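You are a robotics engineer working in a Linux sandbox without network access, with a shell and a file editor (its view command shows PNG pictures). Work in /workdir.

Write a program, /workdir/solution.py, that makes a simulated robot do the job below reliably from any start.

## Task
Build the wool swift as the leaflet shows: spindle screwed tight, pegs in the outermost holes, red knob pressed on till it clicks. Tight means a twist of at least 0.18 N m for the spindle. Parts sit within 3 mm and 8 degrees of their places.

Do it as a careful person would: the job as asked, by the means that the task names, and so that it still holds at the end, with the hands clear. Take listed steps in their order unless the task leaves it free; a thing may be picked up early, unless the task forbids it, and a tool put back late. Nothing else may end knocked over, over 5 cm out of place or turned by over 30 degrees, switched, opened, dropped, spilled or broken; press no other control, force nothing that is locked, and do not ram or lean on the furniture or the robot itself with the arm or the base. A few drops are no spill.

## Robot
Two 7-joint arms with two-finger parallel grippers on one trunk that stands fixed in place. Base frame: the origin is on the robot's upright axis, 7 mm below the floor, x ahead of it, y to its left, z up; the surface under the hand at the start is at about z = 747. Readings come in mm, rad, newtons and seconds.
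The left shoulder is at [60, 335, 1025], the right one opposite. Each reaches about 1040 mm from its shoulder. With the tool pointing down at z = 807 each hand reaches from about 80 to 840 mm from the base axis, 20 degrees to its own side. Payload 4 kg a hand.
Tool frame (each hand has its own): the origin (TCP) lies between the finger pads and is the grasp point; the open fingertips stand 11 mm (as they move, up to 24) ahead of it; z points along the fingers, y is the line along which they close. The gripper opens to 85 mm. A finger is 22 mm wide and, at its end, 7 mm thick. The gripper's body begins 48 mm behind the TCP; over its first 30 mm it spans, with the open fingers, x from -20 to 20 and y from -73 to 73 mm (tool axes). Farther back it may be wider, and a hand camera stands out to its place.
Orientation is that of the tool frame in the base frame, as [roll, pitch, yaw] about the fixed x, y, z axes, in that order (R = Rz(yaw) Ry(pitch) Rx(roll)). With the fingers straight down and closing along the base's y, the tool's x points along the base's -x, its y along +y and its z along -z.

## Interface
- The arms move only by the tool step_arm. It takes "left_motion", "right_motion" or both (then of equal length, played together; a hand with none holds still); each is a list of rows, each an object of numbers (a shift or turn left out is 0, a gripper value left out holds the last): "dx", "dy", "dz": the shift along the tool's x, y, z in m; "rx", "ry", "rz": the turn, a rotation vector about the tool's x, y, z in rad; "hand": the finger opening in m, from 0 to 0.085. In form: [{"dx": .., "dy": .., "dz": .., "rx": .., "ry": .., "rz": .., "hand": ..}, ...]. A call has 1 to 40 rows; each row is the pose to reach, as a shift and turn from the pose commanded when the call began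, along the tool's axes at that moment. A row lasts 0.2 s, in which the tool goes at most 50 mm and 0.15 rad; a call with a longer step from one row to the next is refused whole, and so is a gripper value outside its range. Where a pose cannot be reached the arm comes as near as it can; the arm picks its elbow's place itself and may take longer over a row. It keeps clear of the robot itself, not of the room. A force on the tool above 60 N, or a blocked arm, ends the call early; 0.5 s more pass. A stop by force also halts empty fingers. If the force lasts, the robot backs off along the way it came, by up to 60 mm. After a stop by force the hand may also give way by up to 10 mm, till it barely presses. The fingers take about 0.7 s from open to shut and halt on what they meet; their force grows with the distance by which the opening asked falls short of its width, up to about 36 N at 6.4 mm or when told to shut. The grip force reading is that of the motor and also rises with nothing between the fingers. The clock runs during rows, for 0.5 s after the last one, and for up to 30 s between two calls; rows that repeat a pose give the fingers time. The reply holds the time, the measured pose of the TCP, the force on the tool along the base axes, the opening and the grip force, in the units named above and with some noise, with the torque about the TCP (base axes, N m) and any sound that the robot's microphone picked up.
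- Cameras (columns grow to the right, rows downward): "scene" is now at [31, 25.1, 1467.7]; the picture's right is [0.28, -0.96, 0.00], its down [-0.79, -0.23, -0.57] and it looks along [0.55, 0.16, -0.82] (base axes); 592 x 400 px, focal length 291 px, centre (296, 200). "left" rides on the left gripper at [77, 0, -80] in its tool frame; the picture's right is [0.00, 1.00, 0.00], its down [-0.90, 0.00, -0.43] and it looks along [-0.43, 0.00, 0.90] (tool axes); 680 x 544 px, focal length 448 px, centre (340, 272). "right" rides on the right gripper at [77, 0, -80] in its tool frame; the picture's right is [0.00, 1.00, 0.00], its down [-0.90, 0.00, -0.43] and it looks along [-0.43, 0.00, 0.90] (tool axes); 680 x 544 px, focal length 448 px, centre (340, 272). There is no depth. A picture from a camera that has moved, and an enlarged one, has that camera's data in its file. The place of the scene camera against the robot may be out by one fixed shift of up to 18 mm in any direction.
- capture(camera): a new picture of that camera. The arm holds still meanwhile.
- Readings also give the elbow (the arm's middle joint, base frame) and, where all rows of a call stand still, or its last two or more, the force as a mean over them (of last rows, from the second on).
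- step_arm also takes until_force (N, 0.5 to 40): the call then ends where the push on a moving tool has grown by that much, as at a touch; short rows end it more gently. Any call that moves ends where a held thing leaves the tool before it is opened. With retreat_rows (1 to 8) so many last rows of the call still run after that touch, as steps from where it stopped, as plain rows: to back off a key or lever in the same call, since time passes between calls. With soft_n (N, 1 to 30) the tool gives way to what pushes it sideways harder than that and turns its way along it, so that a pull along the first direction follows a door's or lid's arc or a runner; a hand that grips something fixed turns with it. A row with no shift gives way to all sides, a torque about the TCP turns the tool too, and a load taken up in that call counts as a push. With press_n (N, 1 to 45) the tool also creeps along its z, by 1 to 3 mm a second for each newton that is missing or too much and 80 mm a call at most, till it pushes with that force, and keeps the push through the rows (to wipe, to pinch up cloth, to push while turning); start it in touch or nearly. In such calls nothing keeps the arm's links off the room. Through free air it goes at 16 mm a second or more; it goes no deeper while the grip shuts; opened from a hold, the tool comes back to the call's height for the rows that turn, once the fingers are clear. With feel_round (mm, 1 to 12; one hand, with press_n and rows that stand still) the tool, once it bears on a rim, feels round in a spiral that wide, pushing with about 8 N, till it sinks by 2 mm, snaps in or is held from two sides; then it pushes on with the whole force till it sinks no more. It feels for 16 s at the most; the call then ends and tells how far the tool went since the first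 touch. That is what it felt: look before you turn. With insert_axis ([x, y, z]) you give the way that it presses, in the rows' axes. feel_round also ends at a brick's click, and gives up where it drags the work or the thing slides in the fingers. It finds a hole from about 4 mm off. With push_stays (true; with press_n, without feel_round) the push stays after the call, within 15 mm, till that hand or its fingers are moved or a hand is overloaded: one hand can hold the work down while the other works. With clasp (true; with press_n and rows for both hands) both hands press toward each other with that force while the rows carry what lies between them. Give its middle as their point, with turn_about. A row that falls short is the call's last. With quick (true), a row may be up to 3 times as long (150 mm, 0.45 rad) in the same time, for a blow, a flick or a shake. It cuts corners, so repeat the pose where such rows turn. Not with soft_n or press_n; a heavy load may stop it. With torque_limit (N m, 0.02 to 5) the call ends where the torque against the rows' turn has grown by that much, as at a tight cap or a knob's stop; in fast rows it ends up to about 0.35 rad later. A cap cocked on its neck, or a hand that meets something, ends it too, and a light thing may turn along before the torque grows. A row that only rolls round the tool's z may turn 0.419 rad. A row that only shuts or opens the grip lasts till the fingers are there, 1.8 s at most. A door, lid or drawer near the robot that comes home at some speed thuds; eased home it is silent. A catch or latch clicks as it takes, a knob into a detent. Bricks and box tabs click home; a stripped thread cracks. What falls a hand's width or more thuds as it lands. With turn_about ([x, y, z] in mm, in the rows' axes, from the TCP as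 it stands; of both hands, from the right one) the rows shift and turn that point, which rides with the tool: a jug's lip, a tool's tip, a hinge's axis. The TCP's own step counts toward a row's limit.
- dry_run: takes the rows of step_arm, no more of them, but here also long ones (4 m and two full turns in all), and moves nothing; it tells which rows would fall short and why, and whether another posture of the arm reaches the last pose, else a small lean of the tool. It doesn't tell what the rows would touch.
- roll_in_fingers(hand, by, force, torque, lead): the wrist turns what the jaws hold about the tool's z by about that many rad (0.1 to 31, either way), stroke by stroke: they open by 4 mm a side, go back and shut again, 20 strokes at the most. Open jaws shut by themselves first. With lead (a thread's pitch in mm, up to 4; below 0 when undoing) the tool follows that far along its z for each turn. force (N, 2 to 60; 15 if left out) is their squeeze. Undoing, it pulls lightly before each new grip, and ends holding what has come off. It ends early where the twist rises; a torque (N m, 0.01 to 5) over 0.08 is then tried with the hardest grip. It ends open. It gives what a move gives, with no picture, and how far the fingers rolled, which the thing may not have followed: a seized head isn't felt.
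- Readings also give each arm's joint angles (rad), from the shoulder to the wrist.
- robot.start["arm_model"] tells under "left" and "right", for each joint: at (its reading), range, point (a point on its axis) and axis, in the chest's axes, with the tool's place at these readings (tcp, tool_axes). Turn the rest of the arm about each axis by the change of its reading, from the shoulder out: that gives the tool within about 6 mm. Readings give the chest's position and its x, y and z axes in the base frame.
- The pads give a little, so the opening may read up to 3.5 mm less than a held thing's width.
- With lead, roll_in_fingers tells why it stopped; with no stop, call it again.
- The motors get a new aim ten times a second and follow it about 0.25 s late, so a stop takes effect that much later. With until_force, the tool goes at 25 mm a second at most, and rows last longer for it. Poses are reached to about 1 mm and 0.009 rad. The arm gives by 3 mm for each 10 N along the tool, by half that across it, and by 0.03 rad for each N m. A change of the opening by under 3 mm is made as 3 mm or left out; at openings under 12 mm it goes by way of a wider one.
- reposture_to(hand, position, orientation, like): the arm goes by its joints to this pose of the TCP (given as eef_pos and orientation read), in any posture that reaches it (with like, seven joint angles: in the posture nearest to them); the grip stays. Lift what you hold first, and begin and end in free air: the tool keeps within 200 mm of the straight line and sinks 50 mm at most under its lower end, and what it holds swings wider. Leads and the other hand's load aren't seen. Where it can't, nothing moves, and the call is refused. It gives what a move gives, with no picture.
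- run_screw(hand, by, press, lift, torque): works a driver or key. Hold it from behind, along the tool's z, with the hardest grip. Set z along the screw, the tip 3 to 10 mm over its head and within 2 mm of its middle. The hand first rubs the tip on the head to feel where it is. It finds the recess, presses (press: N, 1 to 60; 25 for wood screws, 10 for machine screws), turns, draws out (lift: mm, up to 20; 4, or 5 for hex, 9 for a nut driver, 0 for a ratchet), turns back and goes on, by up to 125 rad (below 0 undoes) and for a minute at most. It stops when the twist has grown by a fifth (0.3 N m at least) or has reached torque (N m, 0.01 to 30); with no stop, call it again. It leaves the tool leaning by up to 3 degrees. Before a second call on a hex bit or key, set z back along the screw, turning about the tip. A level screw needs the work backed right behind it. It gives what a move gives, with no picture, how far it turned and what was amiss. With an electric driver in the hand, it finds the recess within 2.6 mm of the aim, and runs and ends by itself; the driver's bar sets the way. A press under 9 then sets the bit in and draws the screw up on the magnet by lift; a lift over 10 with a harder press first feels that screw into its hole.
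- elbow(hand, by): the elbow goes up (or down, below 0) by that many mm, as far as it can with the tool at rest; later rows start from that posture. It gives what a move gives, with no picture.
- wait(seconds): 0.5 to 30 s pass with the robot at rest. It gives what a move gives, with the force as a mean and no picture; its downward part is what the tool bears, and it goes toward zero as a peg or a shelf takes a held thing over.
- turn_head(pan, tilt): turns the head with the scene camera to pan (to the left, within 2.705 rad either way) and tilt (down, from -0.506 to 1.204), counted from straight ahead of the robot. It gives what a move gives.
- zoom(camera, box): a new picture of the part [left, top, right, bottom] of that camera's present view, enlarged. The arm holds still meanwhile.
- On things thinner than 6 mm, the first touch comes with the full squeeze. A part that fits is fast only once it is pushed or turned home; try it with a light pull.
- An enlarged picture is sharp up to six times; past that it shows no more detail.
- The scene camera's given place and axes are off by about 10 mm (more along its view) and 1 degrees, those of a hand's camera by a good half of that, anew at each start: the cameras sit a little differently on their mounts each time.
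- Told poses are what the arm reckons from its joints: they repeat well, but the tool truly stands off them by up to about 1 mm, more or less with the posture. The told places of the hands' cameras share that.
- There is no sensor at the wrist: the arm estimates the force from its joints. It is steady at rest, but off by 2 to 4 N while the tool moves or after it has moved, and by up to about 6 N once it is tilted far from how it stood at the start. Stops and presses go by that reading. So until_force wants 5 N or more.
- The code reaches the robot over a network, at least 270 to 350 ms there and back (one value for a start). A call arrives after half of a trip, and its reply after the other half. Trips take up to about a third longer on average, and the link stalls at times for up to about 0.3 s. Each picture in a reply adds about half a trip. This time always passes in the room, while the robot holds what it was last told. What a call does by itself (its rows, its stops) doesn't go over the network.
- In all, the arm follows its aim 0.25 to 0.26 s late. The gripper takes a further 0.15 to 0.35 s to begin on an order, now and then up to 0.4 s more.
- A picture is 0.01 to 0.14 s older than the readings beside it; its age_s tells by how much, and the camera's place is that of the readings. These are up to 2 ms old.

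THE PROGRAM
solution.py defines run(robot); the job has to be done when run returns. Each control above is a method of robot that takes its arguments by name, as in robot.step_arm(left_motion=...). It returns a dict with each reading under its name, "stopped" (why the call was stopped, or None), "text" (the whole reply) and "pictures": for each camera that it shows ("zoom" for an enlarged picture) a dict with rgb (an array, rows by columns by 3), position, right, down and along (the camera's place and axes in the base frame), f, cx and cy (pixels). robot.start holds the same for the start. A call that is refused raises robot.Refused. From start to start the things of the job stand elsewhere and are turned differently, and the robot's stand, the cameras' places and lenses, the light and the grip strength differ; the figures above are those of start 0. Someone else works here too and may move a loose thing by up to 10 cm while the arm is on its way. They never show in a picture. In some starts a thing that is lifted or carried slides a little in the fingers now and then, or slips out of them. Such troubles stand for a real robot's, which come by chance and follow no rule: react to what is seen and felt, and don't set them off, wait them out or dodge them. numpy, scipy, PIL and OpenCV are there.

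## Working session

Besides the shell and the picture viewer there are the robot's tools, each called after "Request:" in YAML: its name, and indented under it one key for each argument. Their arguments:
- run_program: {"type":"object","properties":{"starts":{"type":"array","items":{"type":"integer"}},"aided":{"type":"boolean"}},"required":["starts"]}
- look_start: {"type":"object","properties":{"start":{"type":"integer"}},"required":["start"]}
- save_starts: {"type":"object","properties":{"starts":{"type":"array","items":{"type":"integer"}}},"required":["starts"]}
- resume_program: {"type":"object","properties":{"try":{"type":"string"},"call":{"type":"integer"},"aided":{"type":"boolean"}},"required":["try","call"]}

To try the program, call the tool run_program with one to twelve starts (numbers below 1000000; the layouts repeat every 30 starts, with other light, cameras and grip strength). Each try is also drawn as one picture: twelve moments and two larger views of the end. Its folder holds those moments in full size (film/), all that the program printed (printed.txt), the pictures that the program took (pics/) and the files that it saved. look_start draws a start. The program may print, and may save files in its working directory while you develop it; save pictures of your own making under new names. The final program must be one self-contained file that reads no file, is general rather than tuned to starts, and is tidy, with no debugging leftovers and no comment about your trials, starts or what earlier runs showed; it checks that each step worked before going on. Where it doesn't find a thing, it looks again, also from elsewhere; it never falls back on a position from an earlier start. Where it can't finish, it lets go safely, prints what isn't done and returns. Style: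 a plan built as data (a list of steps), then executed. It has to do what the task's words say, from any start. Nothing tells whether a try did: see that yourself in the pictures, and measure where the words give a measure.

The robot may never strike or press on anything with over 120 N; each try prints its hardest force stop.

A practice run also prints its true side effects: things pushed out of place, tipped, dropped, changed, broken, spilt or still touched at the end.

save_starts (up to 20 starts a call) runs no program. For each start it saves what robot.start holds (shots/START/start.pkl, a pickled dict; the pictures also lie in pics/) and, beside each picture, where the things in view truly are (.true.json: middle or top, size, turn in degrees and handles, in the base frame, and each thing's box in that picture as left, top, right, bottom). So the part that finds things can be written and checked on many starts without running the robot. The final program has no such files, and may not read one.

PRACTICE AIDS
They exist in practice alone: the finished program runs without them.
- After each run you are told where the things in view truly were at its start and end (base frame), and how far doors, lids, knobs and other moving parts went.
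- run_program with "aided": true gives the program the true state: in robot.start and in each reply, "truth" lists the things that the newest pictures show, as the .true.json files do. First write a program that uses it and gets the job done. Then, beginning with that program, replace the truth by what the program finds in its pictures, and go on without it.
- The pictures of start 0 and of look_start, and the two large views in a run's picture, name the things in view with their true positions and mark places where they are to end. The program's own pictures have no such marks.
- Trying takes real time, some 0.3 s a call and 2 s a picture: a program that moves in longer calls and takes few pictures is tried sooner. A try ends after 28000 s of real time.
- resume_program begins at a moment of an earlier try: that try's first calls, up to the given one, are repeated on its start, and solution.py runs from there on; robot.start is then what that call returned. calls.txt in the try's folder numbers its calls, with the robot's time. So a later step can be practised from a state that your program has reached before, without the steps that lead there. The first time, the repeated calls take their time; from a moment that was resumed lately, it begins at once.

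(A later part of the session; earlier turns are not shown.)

View /workdir/tmp/sc0.png

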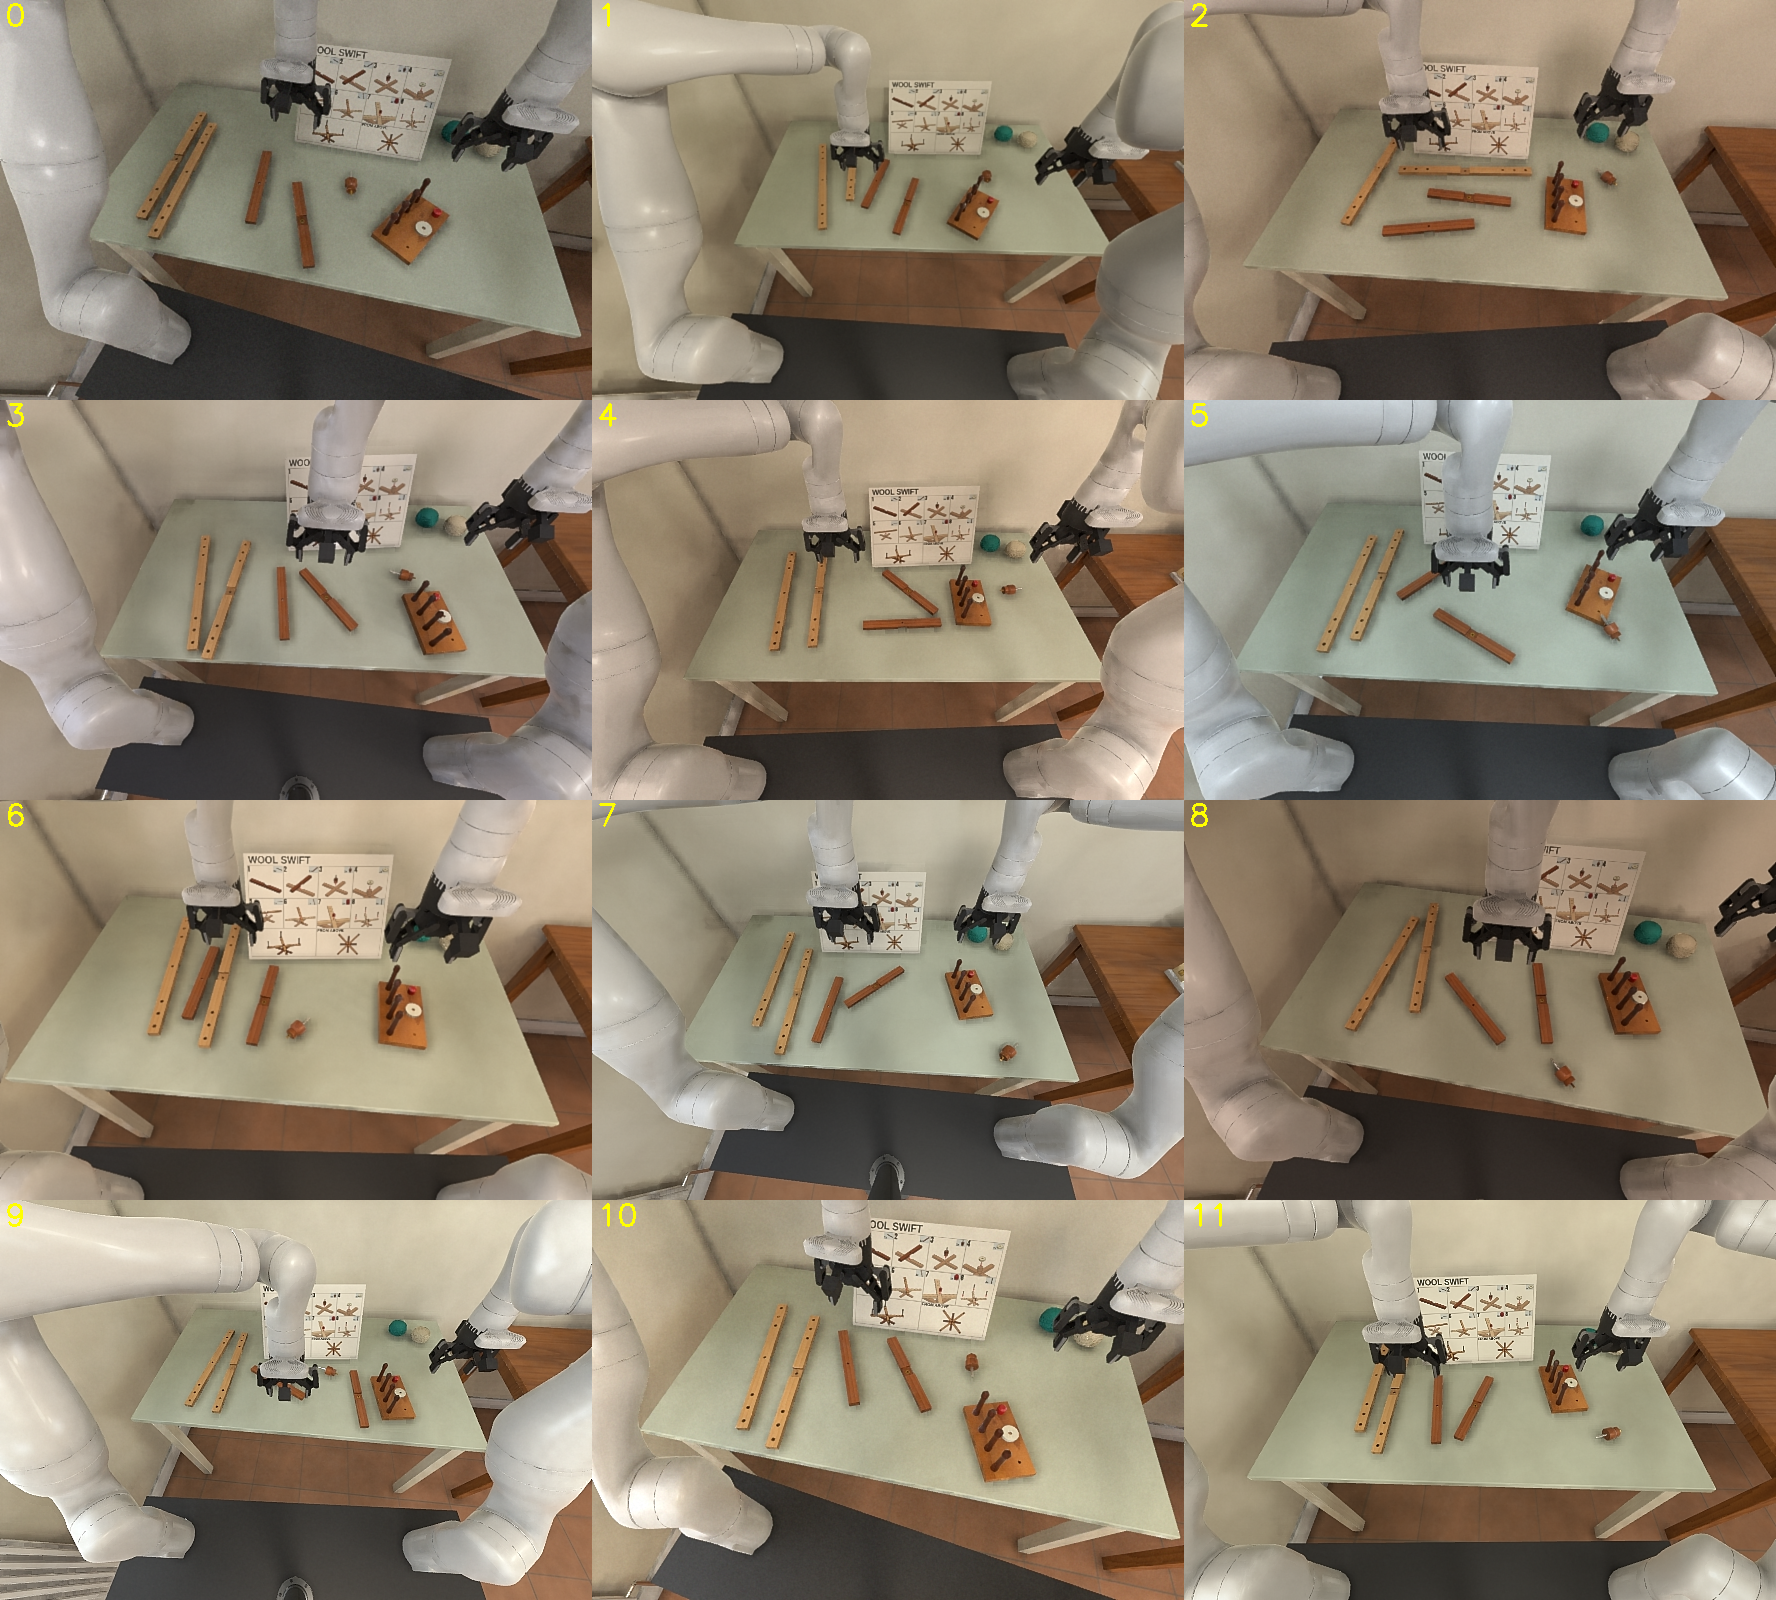

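View /workdir/tmp/sc1.png

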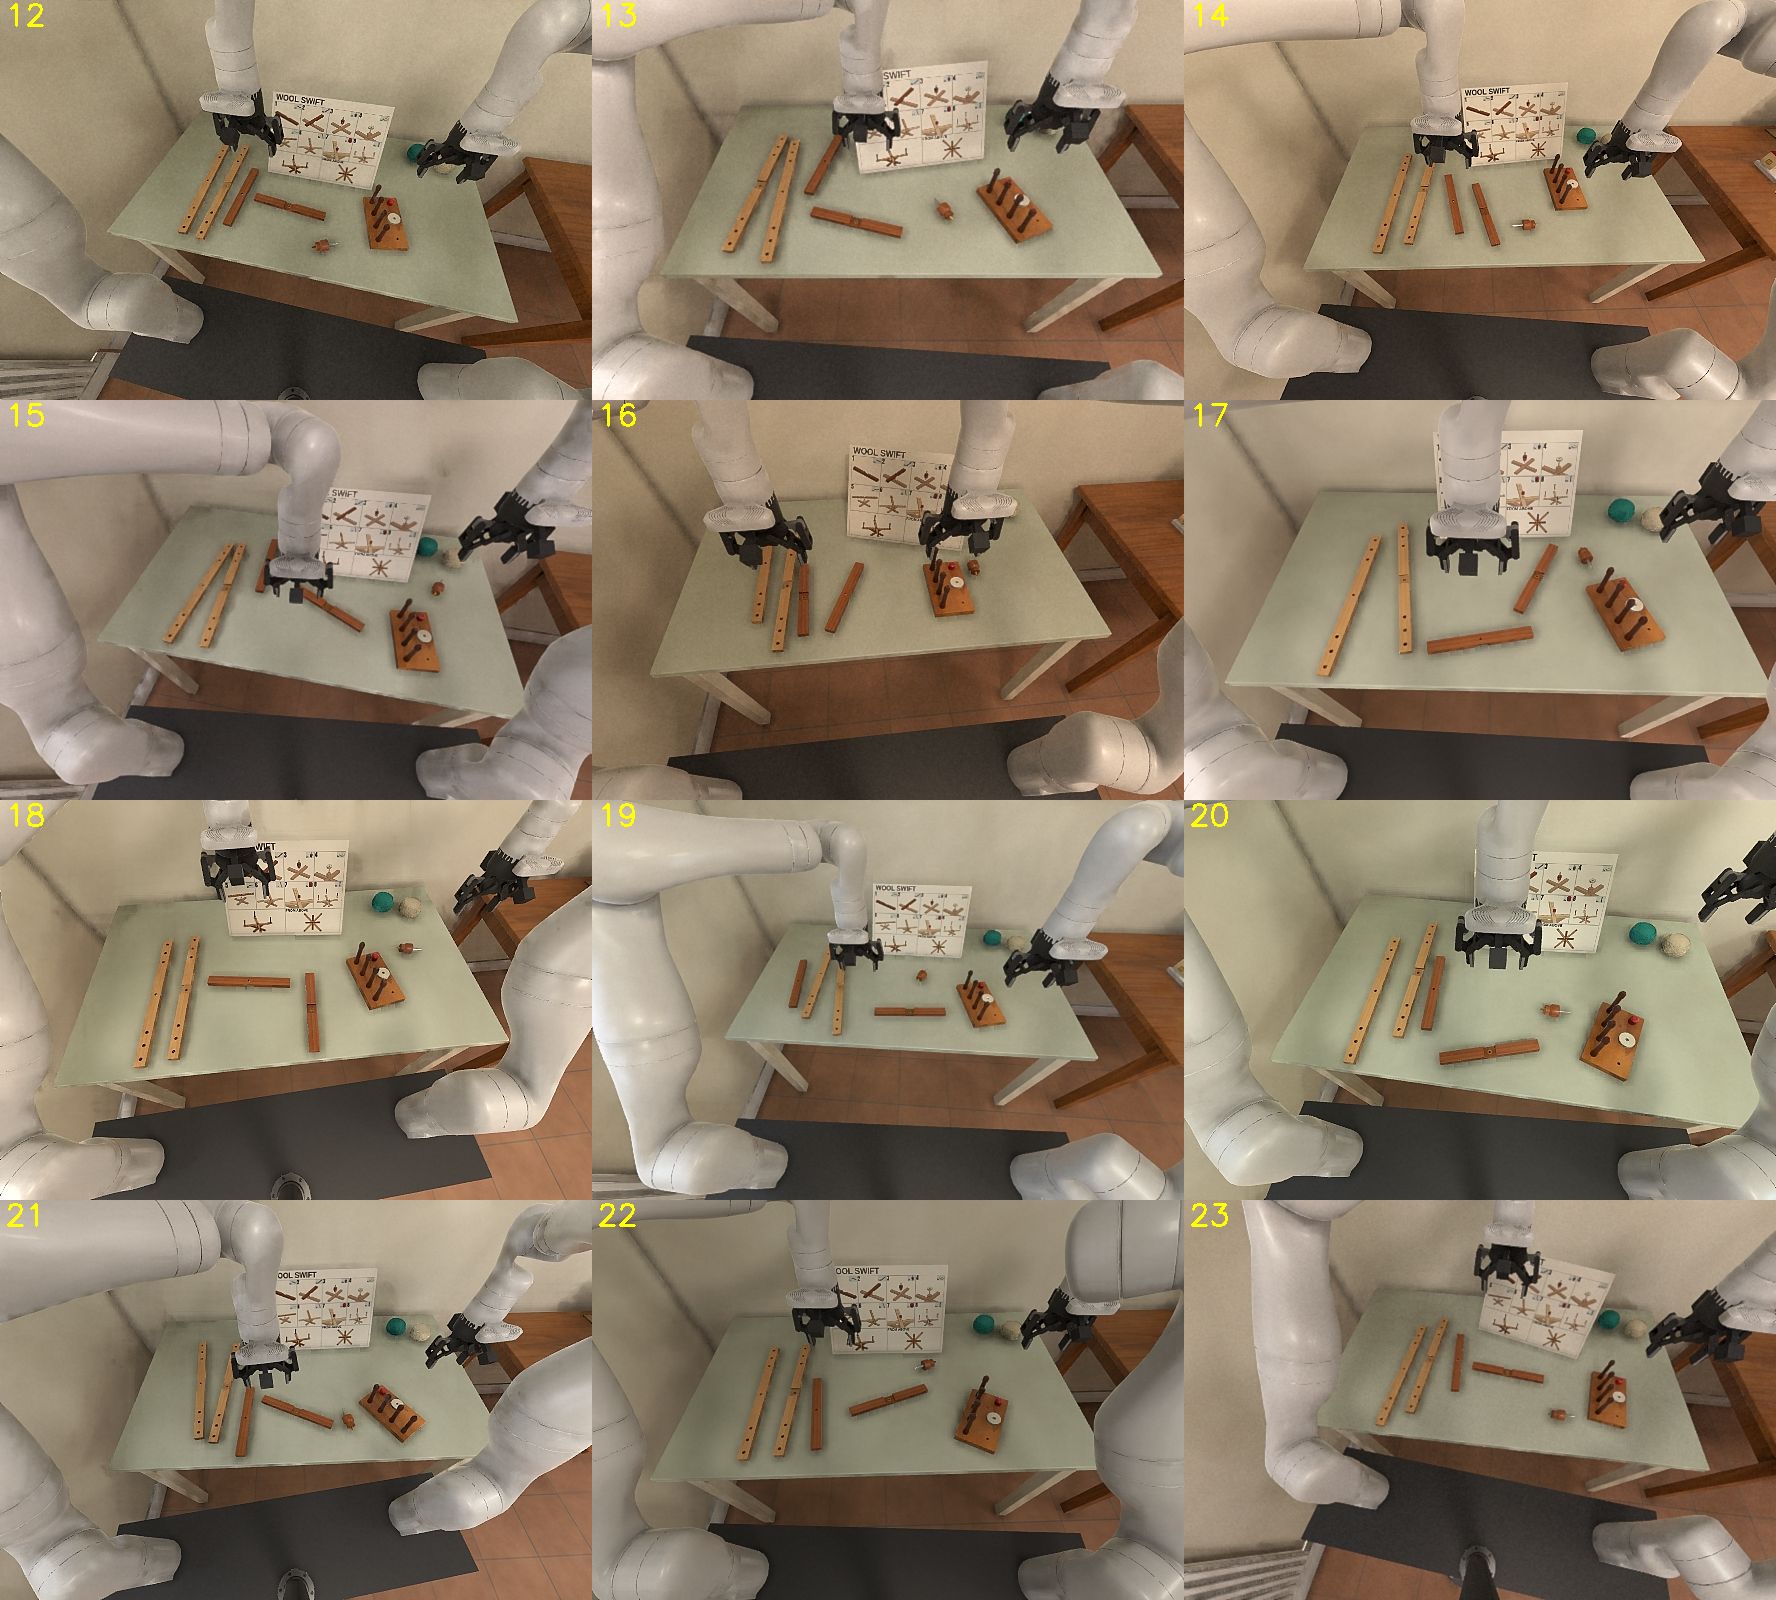

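```bash
cd /workdir && python3 -c "
import json,pickle
for s in range(30):
    T={}
    for c in ['scene','left','right']:
        for t in json.load(open(f'shots/{s}/pics/000_{c}.true.json'))['things']:
            T[(t['name'],tuple(t['centre']))]=t
    d=pickle.load(open(f'shots/{s}/start.pkl','rb'))
    print('==',s,d['left_eef_pos'],d['right_eef_pos'],d['head pan, tilt'],d['chest position'])
    pe=[t for t in T.values() if t['name']=='skein peg']
    print('  '+' | '.join(f\"{t['name'].split()[-1]} {[int(x) for x in t['centre']]} y{t['yaw']:.0f} t{t['tilt']}\" for t in T.values() if t['name']!='skein peg'), len(pe))
    if s<6: print('   ',{t['name']:t['size'] for t in T.values()})
"
```

```text
== 0 [516.8, 166.5, 1030.7] [498.0, -218.0, 1033.5] [0.281, 0.967] [0.1, 0.0, 1024.7]
  base [426, 121, 756] y22 t0 | foot [515, 279, 756] y9 t0 | washer [484, -199, 771] y151 t0 | arm [542, 575, 755] y4 t0 | arm [497, 512, 755] y5 t180 | spindle [591, 14, 765] y101 t90 | knob [543, -232, 778] y-119 t0 | block [494, -171, 760] y-119 t0 | leaflet [837, 26, 880] y-87 t0 4
    {'swift base': [270.0, 30.0, 18.0], 'cross foot': [270.0, 30.0, 18.0], 'thick washer': [42.0, 42.0, 9.0], 'swift arm': [460.0, 30.0, 16.0], 'skein peg': [18.0, 18.0, 112.0], 'spindle': [38.0, 37.0, 89.0], 'red knob': [22.0, 22.0, 22.0], 'drilled block': [120.0, 200.0, 26.0], 'leaflet': [420.0, 193.0, 265.0]}
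== 1 [529.4, 124.6, 978.8] [449.6, -388.1, 1039.8] [0.044, 0.904] [-0.0, 0.1, 1024.7]
  base [574, -30, 746] y165 t0 | foot [679, 95, 746] y165 t0 | washer [540, -307, 761] y147 t0 | arm [810, 211, 745] y5 t0 | arm [673, 317, 745] y12 t180 | spindle [740, -361, 755] y85 t90 | knob [596, -343, 768] y-123 t0 | block [552, -279, 750] y-123 t0 4
    {'swift base': [270.0, 30.0, 18.0], 'cross foot': [270.0, 30.0, 18.0], 'thick washer': [42.0, 42.0, 9.0], 'swift arm': [460.0, 30.0, 16.0], 'skein peg': [18.0, 18.0, 112.0], 'spindle': [38.0, 37.0, 89.0], 'red knob': [22.0, 22.0, 22.0], 'drilled block': [120.0, 200.0, 26.0]}
== 2 [532.1, 109.7, 992.0] [506.9, -306.9, 1035.6] [-0.061, 0.958] [0.1, 0.0, 1024.8]
  base [556, 1, 741] y79 t0 | foot [450, 122, 741] y-87 t0 | washer [514, -332, 757] y167 t0 | arm [674, 11, 740] y86 t0 | arm [696, 312, 740] y-16 t180 | spindle [617, -467, 751] y120 t90 | knob [579, -347, 763] y-103 t0 | block [516, -301, 745] y-103 t0 | leaflet [847, -22, 865] y-97 t0 4
    {'swift base': [270.0, 30.0, 18.0], 'cross foot': [270.0, 30.0, 18.0], 'thick washer': [42.0, 42.0, 9.0], 'swift arm': [460.0, 30.0, 16.0], 'skein peg': [18.0, 18.0, 112.0], 'spindle': [38.0, 37.0, 89.0], 'red knob': [22.0, 22.0, 22.0], 'drilled block': [120.0, 200.0, 26.0], 'leaflet': [420.0, 193.0, 265.0]}
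== 3 [376.1, -0.6, 1055.7] [497.4, -382.3, 1020.8] [0.112, 1.004] [0.1, 0.0, 1024.9]
  base [469, -32, 759] y41 t0 | foot [441, 108, 759] y-169 t0 | washer [431, -386, 774] y-168 t0 | arm [457, 288, 758] y-2 t0 | arm [472, 395, 758] y13 t180 | spindle [584, -285, 768] y166 t90 | knob [496, -372, 781] y-78 t0 | block [420, -358, 763] y-78 t0 | ball [841, -510, 780] y-126 t0 | ball [874, -407, 780] y-176 t0 4
    {'swift base': [270.0, 30.0, 18.0], 'cross foot': [270.0, 30.0, 18.0], 'thick washer': [42.0, 42.0, 9.0], 'swift arm': [460.0, 30.0, 16.0], 'skein peg': [18.0, 18.0, 112.0], 'spindle': [38.0, 37.0, 89.0], 'red knob': [22.0, 22.0, 22.0], 'drilled block': [120.0, 200.0, 26.0], 'wool ball': [80.0, 80.0, 60.0]}
== 4 [530.2, 116.9, 1011.8] [470.9, -414.1, 1061.3] [-0.028, 0.906] [-0.1, 0.3, 1024.8]
  base [638, -102, 740] y41 t0 | foot [491, -67, 740] y-89 t0 | washer [585, -353, 755] y176 t0 | arm [643, 239, 739] y2 t0 | arm [634, 364, 739] y4 t180 | spindle [629, -495, 749] y5 t90 | knob [652, -357, 762] y-94 t0 | block [582, -322, 744] y-94 t0 4
    {'swift base': [270.0, 30.0, 18.0], 'cross foot': [270.0, 30.0, 18.0], 'thick washer': [42.0, 42.0, 9.0], 'swift arm': [460.0, 30.0, 16.0], 'skein peg': [18.0, 18.0, 112.0], 'spindle': [38.0, 37.0, 89.0], 'red knob': [22.0, 22.0, 22.0], 'drilled block': [120.0, 200.0, 26.0]}
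== 5 [375.3, 30.3, 1022.9] [448.4, -307.4, 1037.4] [0.038, 0.963] [0.1, 0.1, 1024.8]
  base [393, 34, 748] y58 t0 | foot [611, 176, 748] y135 t0 | washer [546, -377, 763] y152 t0 | arm [594, 349, 747] y-5 t0 | arm [555, 435, 747] y-3 t180 | spindle [426, -365, 759] y119 t79 | knob [605, -408, 770] y-118 t0 | block [555, -348, 752] y-118 t0 4
    {'swift base': [270.0, 30.0, 18.0], 'cross foot': [270.0, 30.0, 18.0], 'thick washer': [42.0, 42.0, 9.0], 'swift arm': [460.0, 30.0, 16.0], 'skein peg': [18.0, 18.0, 112.0], 'spindle': [38.0, 37.0, 89.0], 'red knob': [22.0, 22.0, 22.0], 'drilled block': [120.0, 200.0, 26.0]}
== 6 [524.6, 143.0, 1004.7] [408.8, -210.0, 1091.5] [0.028, 0.916] [0.0, 0.0, 1024.8]
  base [540, 87, 755] y-9 t0 | foot [614, 274, 755] y174 t0 | washer [516, -325, 770] y172 t0 | arm [627, 217, 754] y-3 t0 | arm [660, 372, 754] y1 t180 | spindle [456, -11, 764] y46 t90 | knob [583, -334, 777] y-98 t0 | block [515, -294, 759] y-98 t0 | leaflet [816, -58, 878] y-87 t0 4
== 7 [439.5, 133.6, 1071.6] [507.0, -195.6, 1031.5] [0.096, 1.019] [0.1, -0.0, 1025.0]
  base [516, 101, 758] y-46 t0 | foot [408, 258, 758] y175 t0 | washer [525, -275, 774] y-167 t0 | arm [452, 393, 757] y-176 t0 | arm [544, 506, 757] y3 t180 | spindle [297, -357, 768] y44 t90 | knob [590, -261, 780] y-77 t0 | block [513, -247, 762] y-77 t0 | leaflet [787, 150, 882] y-86 t0 | ball [820, -311, 779] y-178 t0 | ball [784, -412, 779] y-128 t0 4
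== 8 [375.7, 13.6, 1058.0] [459.5, -415.4, 1090.5] [0.119, 1.011] [0.1, -0.1, 1024.9]
  base [485, -110, 752] y7 t0 | foot [438, 86, 752] y42 t0 | washer [523, -386, 768] y-172 t0 | arm [628, 272, 751] y6 t0 | arm [548, 378, 751] y-8 t180 | spindle [273, -163, 762] y130 t90 | knob [589, -376, 774] y-82 t0 | block [514, -357, 756] y-82 t0 | ball [744, -551, 773] y-133 t0 4
== 9 [375.1, 34.0, 1007.8] [471.7, -407.3, 1009.2] [0.021, 0.946] [-0.2, 0.1, 1024.9]
  base [562, -221, 744] y3 t0 | foot [626, 106, 744] y-123 t0 | washer [576, -381, 760] y-175 t0 | arm [699, 310, 743] y-4 t0 | arm [722, 401, 743] y-10 t180 | spindle [690, -107, 754] y154 t90 | knob [643, -375, 766] y-85 t0 | block [568, -351, 748] y-85 t0 4
== 10 [490.8, 233.1, 1019.6] [501.5, -208.2, 1025.2] [0.311, 1.012] [0.1, 0.2, 1024.8]
  base [565, 125, 742] y-142 t0 | foot [534, 296, 742] y29 t0 | washer [449, -172, 758] y-155 t0 | arm [461, 425, 741] y12 t0 | arm [481, 536, 741] y15 t180 | spindle [641, -46, 752] y-78 t90 | knob [510, -143, 764] y-65 t0 | block [432, -147, 746] y-65 t0 | leaflet [825, 154, 866] y-81 t0 4
== 11 [437.8, 141.1, 1047.5] [468.2, -275.8, 1035.6] [-0.017, 0.911] [0.0, 0.1, 1024.9]
  base [569, 11, 751] y158 t0 | foot [565, 136, 751] y-177 t0 | washer [655, -320, 767] y-175 t0 | arm [629, 290, 750] y-2 t0 | arm [703, 367, 750] y0 t180 | spindle [454, -393, 761] y-163 t90 | knob [722, -315, 773] y-85 t0 | block [648, -291, 755] y-85 t0 4
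== 12 [413.3, 200.1, 1084.7] [479.3, -256.3, 1027.3] [0.222, 0.955] [0.0, -0.2, 1024.8]
  base [482, 136, 758] y-97 t0 | foot [497, 321, 758] y-4 t0 | washer [499, -231, 774] y-171 t0 | arm [526, 397, 757] y-1 t0 | arm [532, 476, 757] y3 t180 | spindle [355, -13, 768] y21 t90 | knob [565, -221, 780] y-81 t0 | block [489, -203, 762] y-81 t0 | leaflet [728, 50, 882] y-91 t0 4
== 13 [537.5, 80.5, 995.8] [477.9, -259.6, 1063.8] [0.079, 0.93] [-0.3, -0.0, 1024.9]
  base [482, 123, 748] y78 t0 | foot [709, 254, 748] y-12 t0 | washer [575, -356, 764] y-153 t0 | arm [600, 440, 747] y176 t0 | arm [575, 360, 747] y4 t180 | spindle [537, -126, 758] y121 t90 | knob [635, -326, 770] y-63 t0 | block [557, -331, 752] y-63 t0 | leaflet [811, -49, 872] y-77 t0 4
== 14 [446.6, 105.1, 1053.8] [457.1, -295.0, 1035.0] [0.068, 0.941] [-0.0, 0.2, 1024.7]
  base [502, 9, 756] y-161 t0 | foot [539, 130, 756] y-163 t0 | washer [649, -329, 772] y-173 t0 | arm [589, 253, 755] y-1 t0 | arm [551, 353, 755] y1 t180 | spindle [454, -134, 766] y-173 t90 | knob [715, -321, 778] y-83 t0 | block [640, -300, 760] y-83 t0 4
== 15 [375.0, 21.6, 1010.3] [447.8, -376.9, 1080.8] [0.072, 0.956] [-0.0, -0.1, 1024.6]
  base [514, -76, 746] y56 t0 | foot [699, 155, 746] y174 t0 | washer [415, -373, 761] y178 t0 | arm [571, 290, 745] y-4 t0 | arm [574, 374, 745] y-13 t180 | spindle [622, -474, 755] y57 t90 | knob [482, -376, 768] y-92 t0 | block [411, -343, 750] y-92 t0 4
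== 16 [431.9, 158.3, 1062.6] [420.7, -185.3, 1066.5] [-0.103, 0.96] [-0.1, 0.0, 1024.8]
  base [580, 192, 741] y-177 t0 | foot [577, 62, 741] y158 t0 | washer [580, -291, 757] y-179 t0 | arm [633, 249, 740] y-1 t0 | arm [733, 329, 740] y1 t180 | spindle [653, -366, 751] y90 t90 | knob [647, -290, 763] y-89 t0 | block [574, -261, 745] y-89 t0 4
== 17 [374.8, 39.6, 1056.4] [480.1, -368.0, 1041.8] [0.038, 0.976] [-0.0, -0.0, 1024.8]
  base [594, -127, 757] y-25 t0 | foot [381, 28, 757] y-78 t0 | washer [497, -378, 773] y-162 t0 | arm [563, 258, 756] y12 t0 | arm [500, 387, 756] y-3 t180 | spindle [665, -277, 767] y-76 t90 | knob [561, -357, 779] y-72 t0 | block [483, -351, 761] y-72 t0 4
== 18 [542.9, 20.6, 1069.1] [500.6, -561.7, 998.1] [-0.147, 1.061] [0.0, -0.2, 1024.8]
  base [395, -128, 749] y173 t0 | foot [527, 59, 749] y-100 t0 | washer [487, -384, 765] y-172 t0 | arm [525, 263, 748] y-5 t0 | arm [516, 354, 748] y-4 t180 | spindle [584, -514, 759] y-15 t90 | knob [553, -374, 771] y-82 t0 | block [478, -355, 753] y-82 t0 | ball [778, -590, 770] y-132 t0 | leaflet [818, -99, 873] y-97 t0 | ball [822, -492, 770] y178 t0 4
== 19 [529.1, 122.6, 1000.9] [441.0, -318.2, 1040.8] [0.038, 0.895] [0.1, 0.1, 1024.7]
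  base [546, -41, 755] y-89 t0 | foot [690, 432, 755] y-174 t0 | washer [606, -343, 770] y-170 t0 | arm [668, 248, 754] y7 t0 | arm [738, 345, 754] y-2 t180 | spindle [740, -100, 764] y59 t90 | knob [672, -331, 777] y-80 t0 | block [595, -315, 759] y-80 t0 4
== 20 [376.3, 5.8, 1057.4] [505.7, -451.0, 1077.7] [0.061, 0.997] [-0.0, 0.0, 1024.9]
  base [319, 9, 750] y102 t0 | foot [510, 191, 750] y0 t0 | washer [372, -359, 765] y154 t0 | arm [576, 255, 749] y-3 t0 | arm [493, 370, 749] y-2 t180 | spindle [456, -177, 759] y-4 t90 | knob [432, -388, 772] y-116 t0 | block [380, -330, 754] y-116 t0 | ball [736, -597, 771] y-134 t0 | ball [783, -500, 771] y176 t0 4
== 21 [375.7, 0.4, 1026.1] [392.3, -490.0, 991.6] [-0.168, 0.998] [0.0, -0.1, 1024.9]
  base [438, -80, 754] y-123 t0 | foot [436, 100, 754] y-10 t0 | washer [402, -437, 770] y-151 t0 | arm [590, 167, 753] y-11 t0 | arm [616, 264, 753] y2 t180 | spindle [377, -249, 764] y97 t90 | knob [461, -405, 776] y-61 t0 | block [383, -413, 758] y-61 t0 4
== 22 [520.4, 154.8, 1033.7] [547.3, -373.2, 1007.1] [0.037, 0.976] [-0.2, 0.0, 1024.8]
  base [548, 17, 756] y-67 t0 | foot [498, 250, 756] y10 t0 | washer [472, -306, 772] y156 t0 | arm [571, 340, 755] y2 t0 | arm [556, 448, 755] y4 t180 | spindle [701, -109, 766] y-156 t90 | knob [533, -333, 778] y-114 t0 | block [479, -276, 760] y-114 t0 | leaflet [869, 34, 880] y-88 t0 | ball [888, -462, 777] y-127 t0 | ball [922, -360, 777] y-177 t0 4
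== 23 [540.7, 57.3, 1081.8] [429.4, -333.6, 1061.5] [0.197, 1.059] [-0.0, -0.1, 1024.8]
  base [548, 8, 741] y88 t0 | foot [563, 203, 741] y9 t0 | washer [510, -384, 757] y174 t0 | arm [545, 311, 740] y0 t0 | arm [481, 390, 740] y0 t180 | spindle [404, -193, 751] y5 t90 | knob [577, -391, 763] y-96 t0 | block [508, -354, 745] y-96 t0 | leaflet [806, -63, 865] y-101 t0 4
== 24 [449.3, 99.3, 1048.5] [406.1, -215.5, 1094.1] [0.138, 0.969] [0.1, 0.0, 1024.8]
  base [562, 56, 755] y80 t0 | foot [574, 259, 755] y-15 t0 | washer [592, -269, 771] y169 t0 | arm [574, 350, 754] y-6 t0 | arm [645, 454, 754] y1 t180 | spindle [372, -139, 765] y160 t90 | knob [658, -282, 777] y-101 t0 | block [593, -238, 759] y-101 t0 4
== 25 [450.0, 98.2, 1040.7] [451.5, -302.8, 1063.4] [-0.005, 0.92] [-0.0, 0.0, 1024.9]
  base [531, 4, 745] y-22 t0 | foot [533, 134, 745] y-166 t0 | washer [558, -318, 761] y-179 t0 | arm [659, 265, 744] y-1 t0 | arm [685, 340, 744] y3 t180 | spindle [506, -152, 755] y2 t90 | knob [625, -316, 767] y-89 t0 | block [552, -288, 749] y-89 t0 | leaflet [827, -15, 869] y-82 t0 4
== 26 [472.2, 268.7, 1028.4] [493.4, -228.4, 1025.2] [0.599, 1.021] [-0.2, 0.0, 1024.7]
  base [367, 86, 745] y-8 t0 | foot [600, 257, 745] y-79 t0 | washer [390, -193, 761] y-155 t0 | arm [519, 616, 744] y2 t0 | arm [520, 490, 744] y-6 t180 | spindle [553, -50, 755] y-85 t90 | knob [451, -164, 767] y-65 t0 | block [373, -168, 749] y-65 t0 | ball [789, -379, 766] y-126 t0 | ball [823, -277, 766] y-176 t0 | leaflet [784, 53, 869] y-93 t0 4
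== 27 [426.8, 171.1, 1082.0] [483.3, -249.0, 993.1] [0.155, 1.07] [0.0, -0.1, 1024.7]
  base [505, 19, 758] y155 t0 | foot [553, 161, 758] y1 t0 | washer [536, -205, 774] y137 t0 | arm [548, 337, 757] y-9 t0 | arm [562, 453, 757] y-12 t180 | spindle [490, -356, 768] y24 t90 | knob [586, -250, 780] y-133 t0 | block [553, -179, 762] y-133 t0 | ball [822, -406, 779] y176 t0 | ball [775, -504, 779] y-134 t0 4
== 28 [453.5, 74.0, 1058.3] [556.2, -506.5, 988.2] [-0.005, 1.042] [-0.0, -0.2, 1024.7]
  base [500, 30, 747] y116 t0 | foot [322, 38, 747] y66 t0 | washer [438, -341, 763] y175 t0 | arm [503, 253, 746] y180 t0 | arm [455, 348, 746] y-4 t180 | spindle [420, -171, 757] y-98 t90 | knob [504, -347, 769] y-95 t0 | ball [787, -585, 768] y-129 t0 | block [435, -311, 751] y-95 t0 | ball [824, -484, 768] y-179 t0 | leaflet [790, -46, 871] y-94 t0 4
== 29 [536.6, 84.8, 992.5] [521.3, -455.0, 1045.9] [-0.065, 1.023] [0.1, -0.0, 1024.7]
  base [321, -149, 743] y64 t0 | foot [442, 2, 743] y-93 t0 | washer [555, -286, 759] y-152 t0 | arm [543, 222, 742] y179 t0 | arm [487, 327, 742] y1 t180 | spindle [448, -429, 753] y160 t90 | knob [614, -255, 765] y-62 t0 | block [536, -262, 747] y-62 t0 | leaflet [807, -102, 867] y-89 t0 | ball [767, -503, 764] y-130 t0 | ball [806, -402, 764] y-180 t0 4
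```

```bash
cd /workdir && cat > solution.py <<'EOF'
def run(robot):
    r = robot.zoom(camera="scene", box=[235, 45, 405, 165])
    print(r["text"]); print({k:v for k,v in r["pictures"]["zoom"].items() if k!="rgb"}, r["pictures"]["zoom"]["rgb"].shape)
    for b in ([240,50,322,105],[315,50,397,105],[240,92,322,165],[310,92,392,165]):
        r = robot.zoom(camera="scene", box=b)
    print([m for m in dir(robot) if not m.startswith("_")])
EOF
```

```text
(no output)
```

Request:
run_program:
  starts: [6]
  aided: true

```text
start 6: the program ran to its end; ended at 3 s after 5 calls; force stops 0; side effects: none; picture: runs/003_start6/film.png
truly, at the start (base frame, mm): swift base middle [540.0, 87.0, 755.0], turned -9.0 degrees; cross foot middle [614.0, 274.0, 755.0], turned 174.0 degrees; thick washer middle [516.0, -325.0, 770.0], turned 172.0 degrees; swift arm middle [627.0, 217.0, 754.0], turned -3.0 degrees; swift arm middle [660.0, 372.0, 754.0], turned 1.0 degrees; skein peg middle [446.0, -250.0, 808.0], turned 172.0 degrees; skein peg middle [495.0, -256.0, 808.0], turned 172.0 degrees; skein peg middle [545.0, -263.0, 808.0], turned 172.0 degrees; skein peg middle [594.0, -270.0, 808.0], turned 172.0 degrees; spindle middle [456.0, -11.0, 764.0], turned 46.0 degrees; red knob middle [583.0, -334.0, 777.0], turned -98.0 degrees; drilled block middle [515.0, -294.0, 759.0], turned -98.0 degrees; leaflet middle [816.0, -58.0, 878.0], turned -87.0 degrees
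truly, at the end (base frame, mm): swift base middle [540.0, 87.0, 755.0], turned -9.0 degrees; cross foot middle [614.0, 274.0, 755.0], turned 174.0 degrees; thick washer middle [516.0, -325.0, 770.0], turned 172.0 degrees; swift arm middle [627.0, 217.0, 754.0], turned -3.0 degrees; swift arm middle [660.0, 372.0, 754.0], turned 1.0 degrees; skein peg middle [446.0, -250.0, 808.0], turned 172.0 degrees; skein peg middle [495.0, -256.0, 808.0], turned 172.0 degrees; skein peg middle [545.0, -263.0, 808.0], turned 172.0 degrees; skein peg middle [594.0, -270.0, 808.0], turned 172.0 degrees; spindle middle [456.0, -11.0, 764.0], turned 46.0 degrees; red knob middle [583.0, -334.0, 777.0], turned -98.0 degrees; drilled block middle [515.0, -294.0, 759.0], turned -98.0 degrees; leaflet middle [816.0, -58.0, 878.0], turned -87.0 degrees
3.33 times; it has an f, cx and cy of its own
{'position': array([  38.7,    2.6, 1472.3]), 'right': array([ 0.0274, -0.9996,  0.    ]), 'down': array([-0.7934, -0.0217, -0.6083]), 'along': array([ 0.608 ,  0.0166, -0.7937]), 'f': 1026.0, 'cx': 216.0, 'cy': 516.7, 'age_s': 0.044} (400, 592, 3)
['Refused', 'start']
```

```bash
cd /workdir && ls -R runs/003_start6; cat runs/003_start6/calls.txt; python3 -c "
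import cv2,numpy as np,glob
f=sorted(glob.glob('runs/003_start6/pics/*zoom*.png'))
print(f)
ims=[cv2.imread(x) for x in f]
print([i.shape for i in ims])
cv2.imwrite('tmp/a.png',np.vstack([np.hstack(ims[1:3]),np.hstack(ims[3:5])]))
"
```

```text
runs/003_start6:
calls.txt
film
film.png
pics
printed.txt
solution.py

runs/003_start6/film:
00_0s.png
01_0s.png
02_0s.png
03_0s.png
04_0s.png
05_0s.png
06_3s.png
07_3s.png
08_3s.png
09_3s.png
10_3s.png
11_3s.png

runs/003_start6/pics:
000_left.json
000_left.png
000_right.json
000_right.png
000_scene.json
000_scene.png
001_zoom.json
001_zoom.png
002_zoom.json
002_zoom.png
003_zoom.json
003_zoom.png
004_zoom.json
004_zoom.png
005_zoom.json
005_zoom.png
1 0.2 s zoom
2 0.7 s zoom
3 1.2 s zoom
4 1.7 s zoom
5 2.2 s zoom
['runs/003_start6/pics/001_zoom.png', 'runs/003_start6/pics/002_zoom.png', 'runs/003_start6/pics/003_zoom.png', 'runs/003_start6/pics/004_zoom.png', 'runs/003_start6/pics/005_zoom.png']
[(400, 592, 3), (400, 592, 3), (400, 592, 3), (400, 592, 3), (400, 592, 3)]
```

View /workdir/tmp/a.png

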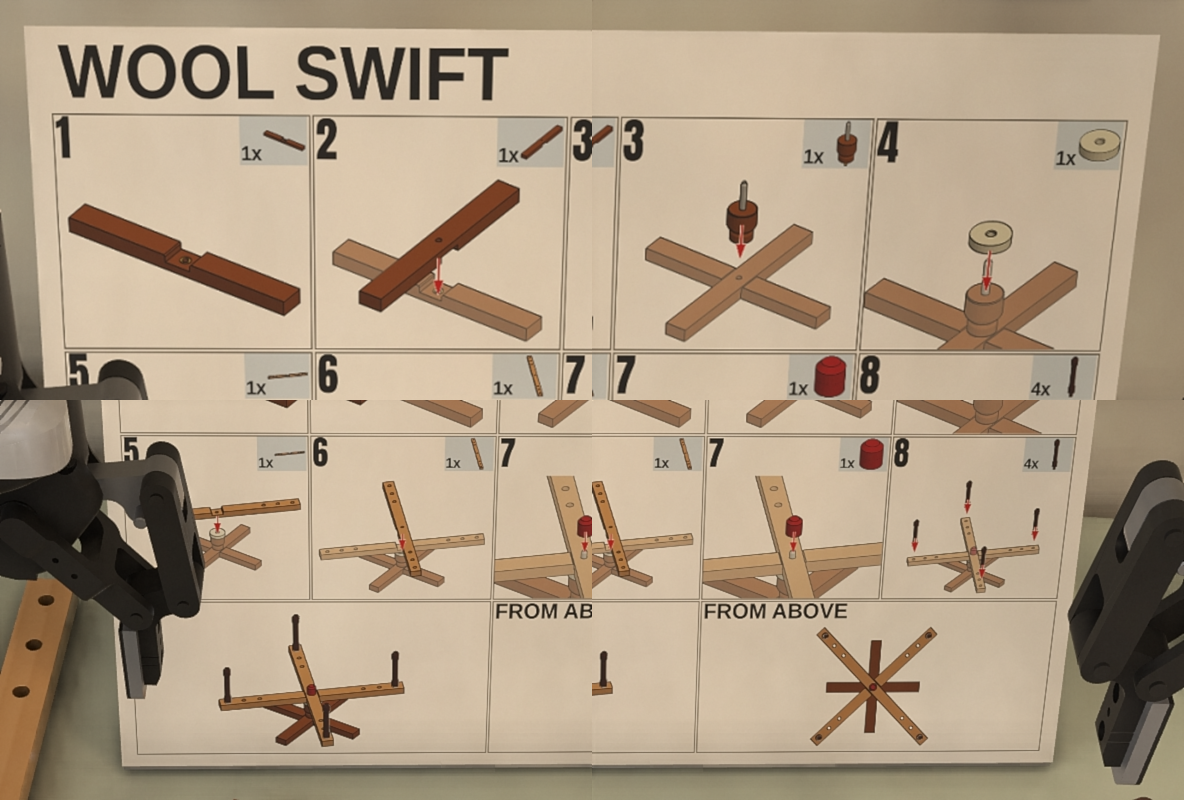

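```bash
mkdir -p /workdir/dev && cd /workdir && cat > dev/x0.py <<'EOF'
import numpy as np, pickle, os, sys
from scipy.spatial.transform import Rotation as Rot
def rpy(o): return Rot.from_euler('xyz', o).as_matrix()
def down(yaw, lean=0.0):
    """tool x at heading yaw (rad); lean about tool y"""
    x=np.array([np.cos(yaw),np.sin(yaw),0]); z=np.array([0,0,-1.0])
    return np.c_[x,np.cross(z,x),z]@Rot.from_rotvec([0,lean,0]).as_matrix()
class B:
    def __init__(s,robot):
        s.r=robot; s.last=robot.start; s.log=[]
    def pose(s,h): return rpy(s.last[h+'_orientation']),np.array(s.last[h+'_eef_pos'],float)
    def move(s,h,R,p,hand=None,step=45,ast=0.14,**kw):
        while True:
            R0,p0=s.pose(h)
            d=R0.T@(np.array(p)-p0); w=Rot.from_matrix(R0.T@R).as_rotvec()
            n=max(1,int(np.ceil(max(np.linalg.norm(d)/step,np.linalg.norm(w)/ast))))
            rows=[]
            for i in range(1,min(n,40)+1):
                r=dict(zip(['dx','dy','dz','rx','ry','rz'],map(float,np.r_[d/1000,w]*i/n)))
                if hand is not None: r['hand']=hand/1000
                rows.append(r)
            s.last=s.r.step_arm(**{h+'_motion':rows},**kw)
            if n<=40 or s.last['stopped']: break
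        R1,p1=s.pose(h)
        print('move',h,np.round(p,1),'err',np.round(p1-p,1),np.round(Rot.from_matrix(R.T@R1).as_rotvec(),4),s.last['stopped'],s.last[h+'_joint angles'],s.last[h+'_ft_force'],list(s.last.get('pictures',{})))
        return s.last
    def snap(s,h,tag=''):
        r=s.r.capture(camera=h); p=r['pictures'][h]
        s.log.append(dict(tag=tag,cam=h,pic=p,pose=s.pose(h) if h!='scene' else None,truth=r.get('truth'),text=r['text']))
        return p
    def zoom(s,h,pic,P,k,tag=''):
        d=np.array(P)-pic['position']; u=pic['cx']+pic['f']*(d@pic['right'])/(d@pic['along']); v=pic['cy']+pic['f']*(d@pic['down'])/(d@pic['along'])
        H,W=pic['rgb'].shape[:2]; w,hh=W/k/2,H/k/2
        u=min(max(u,w),W-w); v=min(max(v,hh),H-hh)
        r=s.r.zoom(camera=h,box=[int(u-w),int(v-hh),int(u-w)+int(2*w),int(v-hh)+int(2*hh)]); p=r['pictures']['zoom']
        s.log.append(dict(tag=tag+'_z',cam=h,pic=p,pose=s.pose(h) if h!='scene' else None,text=r['text']))
        return p
    def save(s):
        pickle.dump(s.log,open('log.pkl','wb'))
EOF
cat dev/x0.py > solution.py; cat >> solution.py <<'EOF'
def run(robot):
    print(os.getcwd(), sys.version)
    b=B(robot)
    T={}
    for t in robot.start['truth']: T.setdefault(t['name'],[]).append(np.array(t['centre']))
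    def view(h,P,yaw,lean,dist,k,tag,xo=20):
        R=down(np.radians(yaw),np.radians(lean))
        b.move(h,R,P-R@np.array([xo,0,dist]))
        pic=b.snap(h,tag)
        if k: b.zoom(h,pic,P,k,tag)
        return pic
    try:
        view('left',T['swift base'][0],180,0,90,3,'base')
        print(b.last['text']); print(b.log[0]['text']); print(b.last.keys())
        view('left',T['swift base'][0],292,-20,90,3,'base')
        view('left',T['swift base'][0],360,0,200,0,'base')
        view('left',T['cross foot'][0],279,-25,90,3,'foot')
        view('left',T['cross foot'][0],279,0,200,0,'foot')
        view('left',T['swift arm'][0],274,0,280,0,'arm')
        view('left',T['swift arm'][0],274,-10,90,3,'arm')
        view('left',T['swift arm'][0]+[-190,-14,0],274,0,90,2,'armend',xo=60)
        view('left',T['swift arm'][0]+[-190,-14,0],200,0,90,2,'armend')
        view('right',T['spindle'][0],101,0,130,2.5,'spindle',xo=70)
        view('right',T['spindle'][0],180,0,130,2.5,'spindle')
        view('right',T['drilled block'][0],180,0,200,0,'block')
        pic=view('right',T['drilled block'][0],61,-25,170,2,'block')
        pic=view('right',T['thick washer'][0],0,0,130,4,'washer',xo=60)
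        b.zoom('right',pic,T['red knob'][0],4,'knob')
        pic=view('right',T['drilled block'][0]+[0,0,60],-70,0,180,0,'block')
        pic=view('right',T['drilled block'][0]+[0,0,60],-119,-35,160,2,'block')
        b.zoom('right',pic,T['red knob'][0],4,'knob')
    finally:
        b.save()
EOF
```

```text
(no output)
```

Request:
run_program:
  starts: [0]
  aided: true

```text
start 0: the program ran to its end; ended at 58 s after 45 calls; force stops 0; side effects: none; picture: runs/004_start0/film.png
truly, at the start (base frame, mm): swift base middle [426.0, 121.0, 756.0], turned 22.0 degrees; cross foot middle [515.0, 279.0, 756.0], turned 9.0 degrees; thick washer middle [484.0, -199.0, 771.0], turned 151.0 degrees; swift arm middle [542.0, 575.0, 755.0], turned 4.0 degrees; swift arm middle [497.0, 512.0, 755.0], turned 5.0 degrees; skein peg middle [446.0, -104.0, 809.0], turned 151.0 degrees; skein peg middle [490.0, -128.0, 809.0], turned 151.0 degrees; skein peg middle [533.0, -152.0, 809.0], turned 151.0 degrees; skein peg middle [577.0, -177.0, 809.0], turned 151.0 degrees; spindle middle [591.0, 14.0, 765.0], turned 101.0 degrees; red knob middle [543.0, -232.0, 778.0], turned -119.0 degrees; drilled block middle [494.0, -171.0, 760.0], turned -119.0 degrees; leaflet middle [837.0, 26.0, 880.0], turned -87.0 degrees
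truly, at the end (base frame, mm): swift base middle [426.0, 121.0, 756.0], turned 22.0 degrees; cross foot middle [515.0, 279.0, 756.0], turned 9.0 degrees; thick washer middle [484.0, -199.0, 771.0], turned 151.0 degrees; swift arm middle [542.0, 575.0, 755.0], turned 4.0 degrees; swift arm middle [497.0, 512.0, 755.0], turned 5.0 degrees; skein peg middle [446.0, -104.0, 809.0], turned 151.0 degrees; skein peg middle [490.0, -128.0, 809.0], turned 151.0 degrees; skein peg middle [533.0, -152.0, 809.0], turned 151.0 degrees; skein peg middle [577.0, -177.0, 809.0], turned 151.0 degrees; spindle middle [591.0, 14.0, 765.0], turned 101.0 degrees; red knob middle [543.0, -232.0, 778.0], turned -119.0 degrees; drilled block middle [494.0, -171.0, 760.0], turned -119.0 degrees
 'right_finger_gap', 'right_gripper_force', 'right_joint angles', 'right_elbow', "left joints allow a turn about the tool's z of", 'chest position', 'chest axes', 'head pan, tilt', 'truth', 'pictures'])
move left [430.5 109.9 847.4] err [ 0.8 -0.4  0.1] [-0.0022  0.0041 -0.0017] None [0.677, 0.723, 0.037, 1.545, 0.162, 1.18, 0.454] [0.6, -0.5, -0.2] []
move left [406. 121. 956.] err [-0.7  0.4 -0.4] [ 0.0056 -0.002  -0.002 ] None [0.742, 0.323, 0.262, 1.785, -0.091, 1.049, -0.449] [0.7, -0.8, -0.4] []
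move left [518.1 259.3 846. ] err [ 1.2 -1.   0.3] [0.0006 0.0003 0.0048] None [0.449, 0.742, 0.089, 1.553, 0.353, 1.105, 0.843] [-0.3, 1.4, -0.2] []
move left [511.9 298.8 956. ] err [ 0.2 -1.5  0.9] [0.0056 0.004  0.0053] None [0.01, 0.422, -0.082, 1.62, 0.035, 1.094, 1.318] [0.2, 0.6, -0.9] []
move left [ 540.6  595.  1035. ] err [-1.3  0.5 -0.9] [-0.0004 -0.003  -0.005 ] None [-0.506, 0.592, 0.003, 1.075, 0.002, 1.473, 2.002] [-0.7, 0.3, -1.9] []
move left [541.7 579.1 847.1] err [-0.6  1.1  0.7] [-0.0056 -0.0005  0.    ] None [-0.351, 0.71, 0.061, 1.513, 0.166, 0.874, 1.794] [-0.1, -0.2, -1.0] []
move left [347.8 620.9 845. ] err [ 0.3 -0.2 -0.6] [0.0036 0.004  0.007 ] None [-0.843, 0.51, -0.065, 1.923, 0.042, 0.71, 2.262] [-0.4, -0.5, -1.9] []
move left [370.8 567.8 845. ] err [-0.7  0.9  0. ] [-0.0016  0.     -0.0035] None [-1.11, 0.574, -0.642, 1.965, 0.492, 0.763, 2.969] [-0.5, 0.1, -1.5] []
move right [604.4 -54.7 895. ] err [-0.1  0.2 -0.6] [ 0.0036 -0.     -0.0012] None [0.288, 0.881, -0.412, 1.047, 0.326, 1.276, 1.105] [0.5, -0.2, -1.3] []
move right [611.  14. 895.] err [-0.1  0.4  0.3] [-0.0016  0.     -0.0036] None [0.342, 1.03, -0.663, 0.815, 0.562, 1.431, 2.335] [0.0, -0.7, -0.5] []
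move right [ 514. -171.  960.] err [-1.2 -0.1 -0.1] [-0.0036 -0.002   0.0076] None [-0.141, 0.602, -0.789, 1.501, 0.442, 1.22, 2.424] [0.3, 0.4, -1.0] []
move right [ 520.  -124.   922.5] err [-0.4  0.3  0.2] [-0.0067 -0.0067 -0.0003] None [0.492, 0.857, -0.138, 1.04, 0.302, 1.649, 0.426] [0.8, 0.6, 0.3] []
move right [ 424. -199.  901.] err [ 0.3 -1.  -0.9] [0.0076 0.     0.    ] None [0.347, 0.365, 0.017, 1.929, -0.017, 0.845, -0.319] [0.2, 0.7, 0.2] []
move right [ 487.2 -152.2 1000. ] err [-0.2  1.5  0.3] [0.0036 0.     0.0033] None [0.592, 0.405, 0.29, 1.506, -0.119, 1.244, -1.511] [0.5, 0.3, -0.6] []
move right [ 457.5 -236.9  962.5] err [ 0.3 -0.4  0.4] [-0.0038  0.0049  0.0025] None [0.099, 0.223, 0.356, 2.126, -0.925, 0.876, -1.196] [0.6, -0.8, -1.2] []
```

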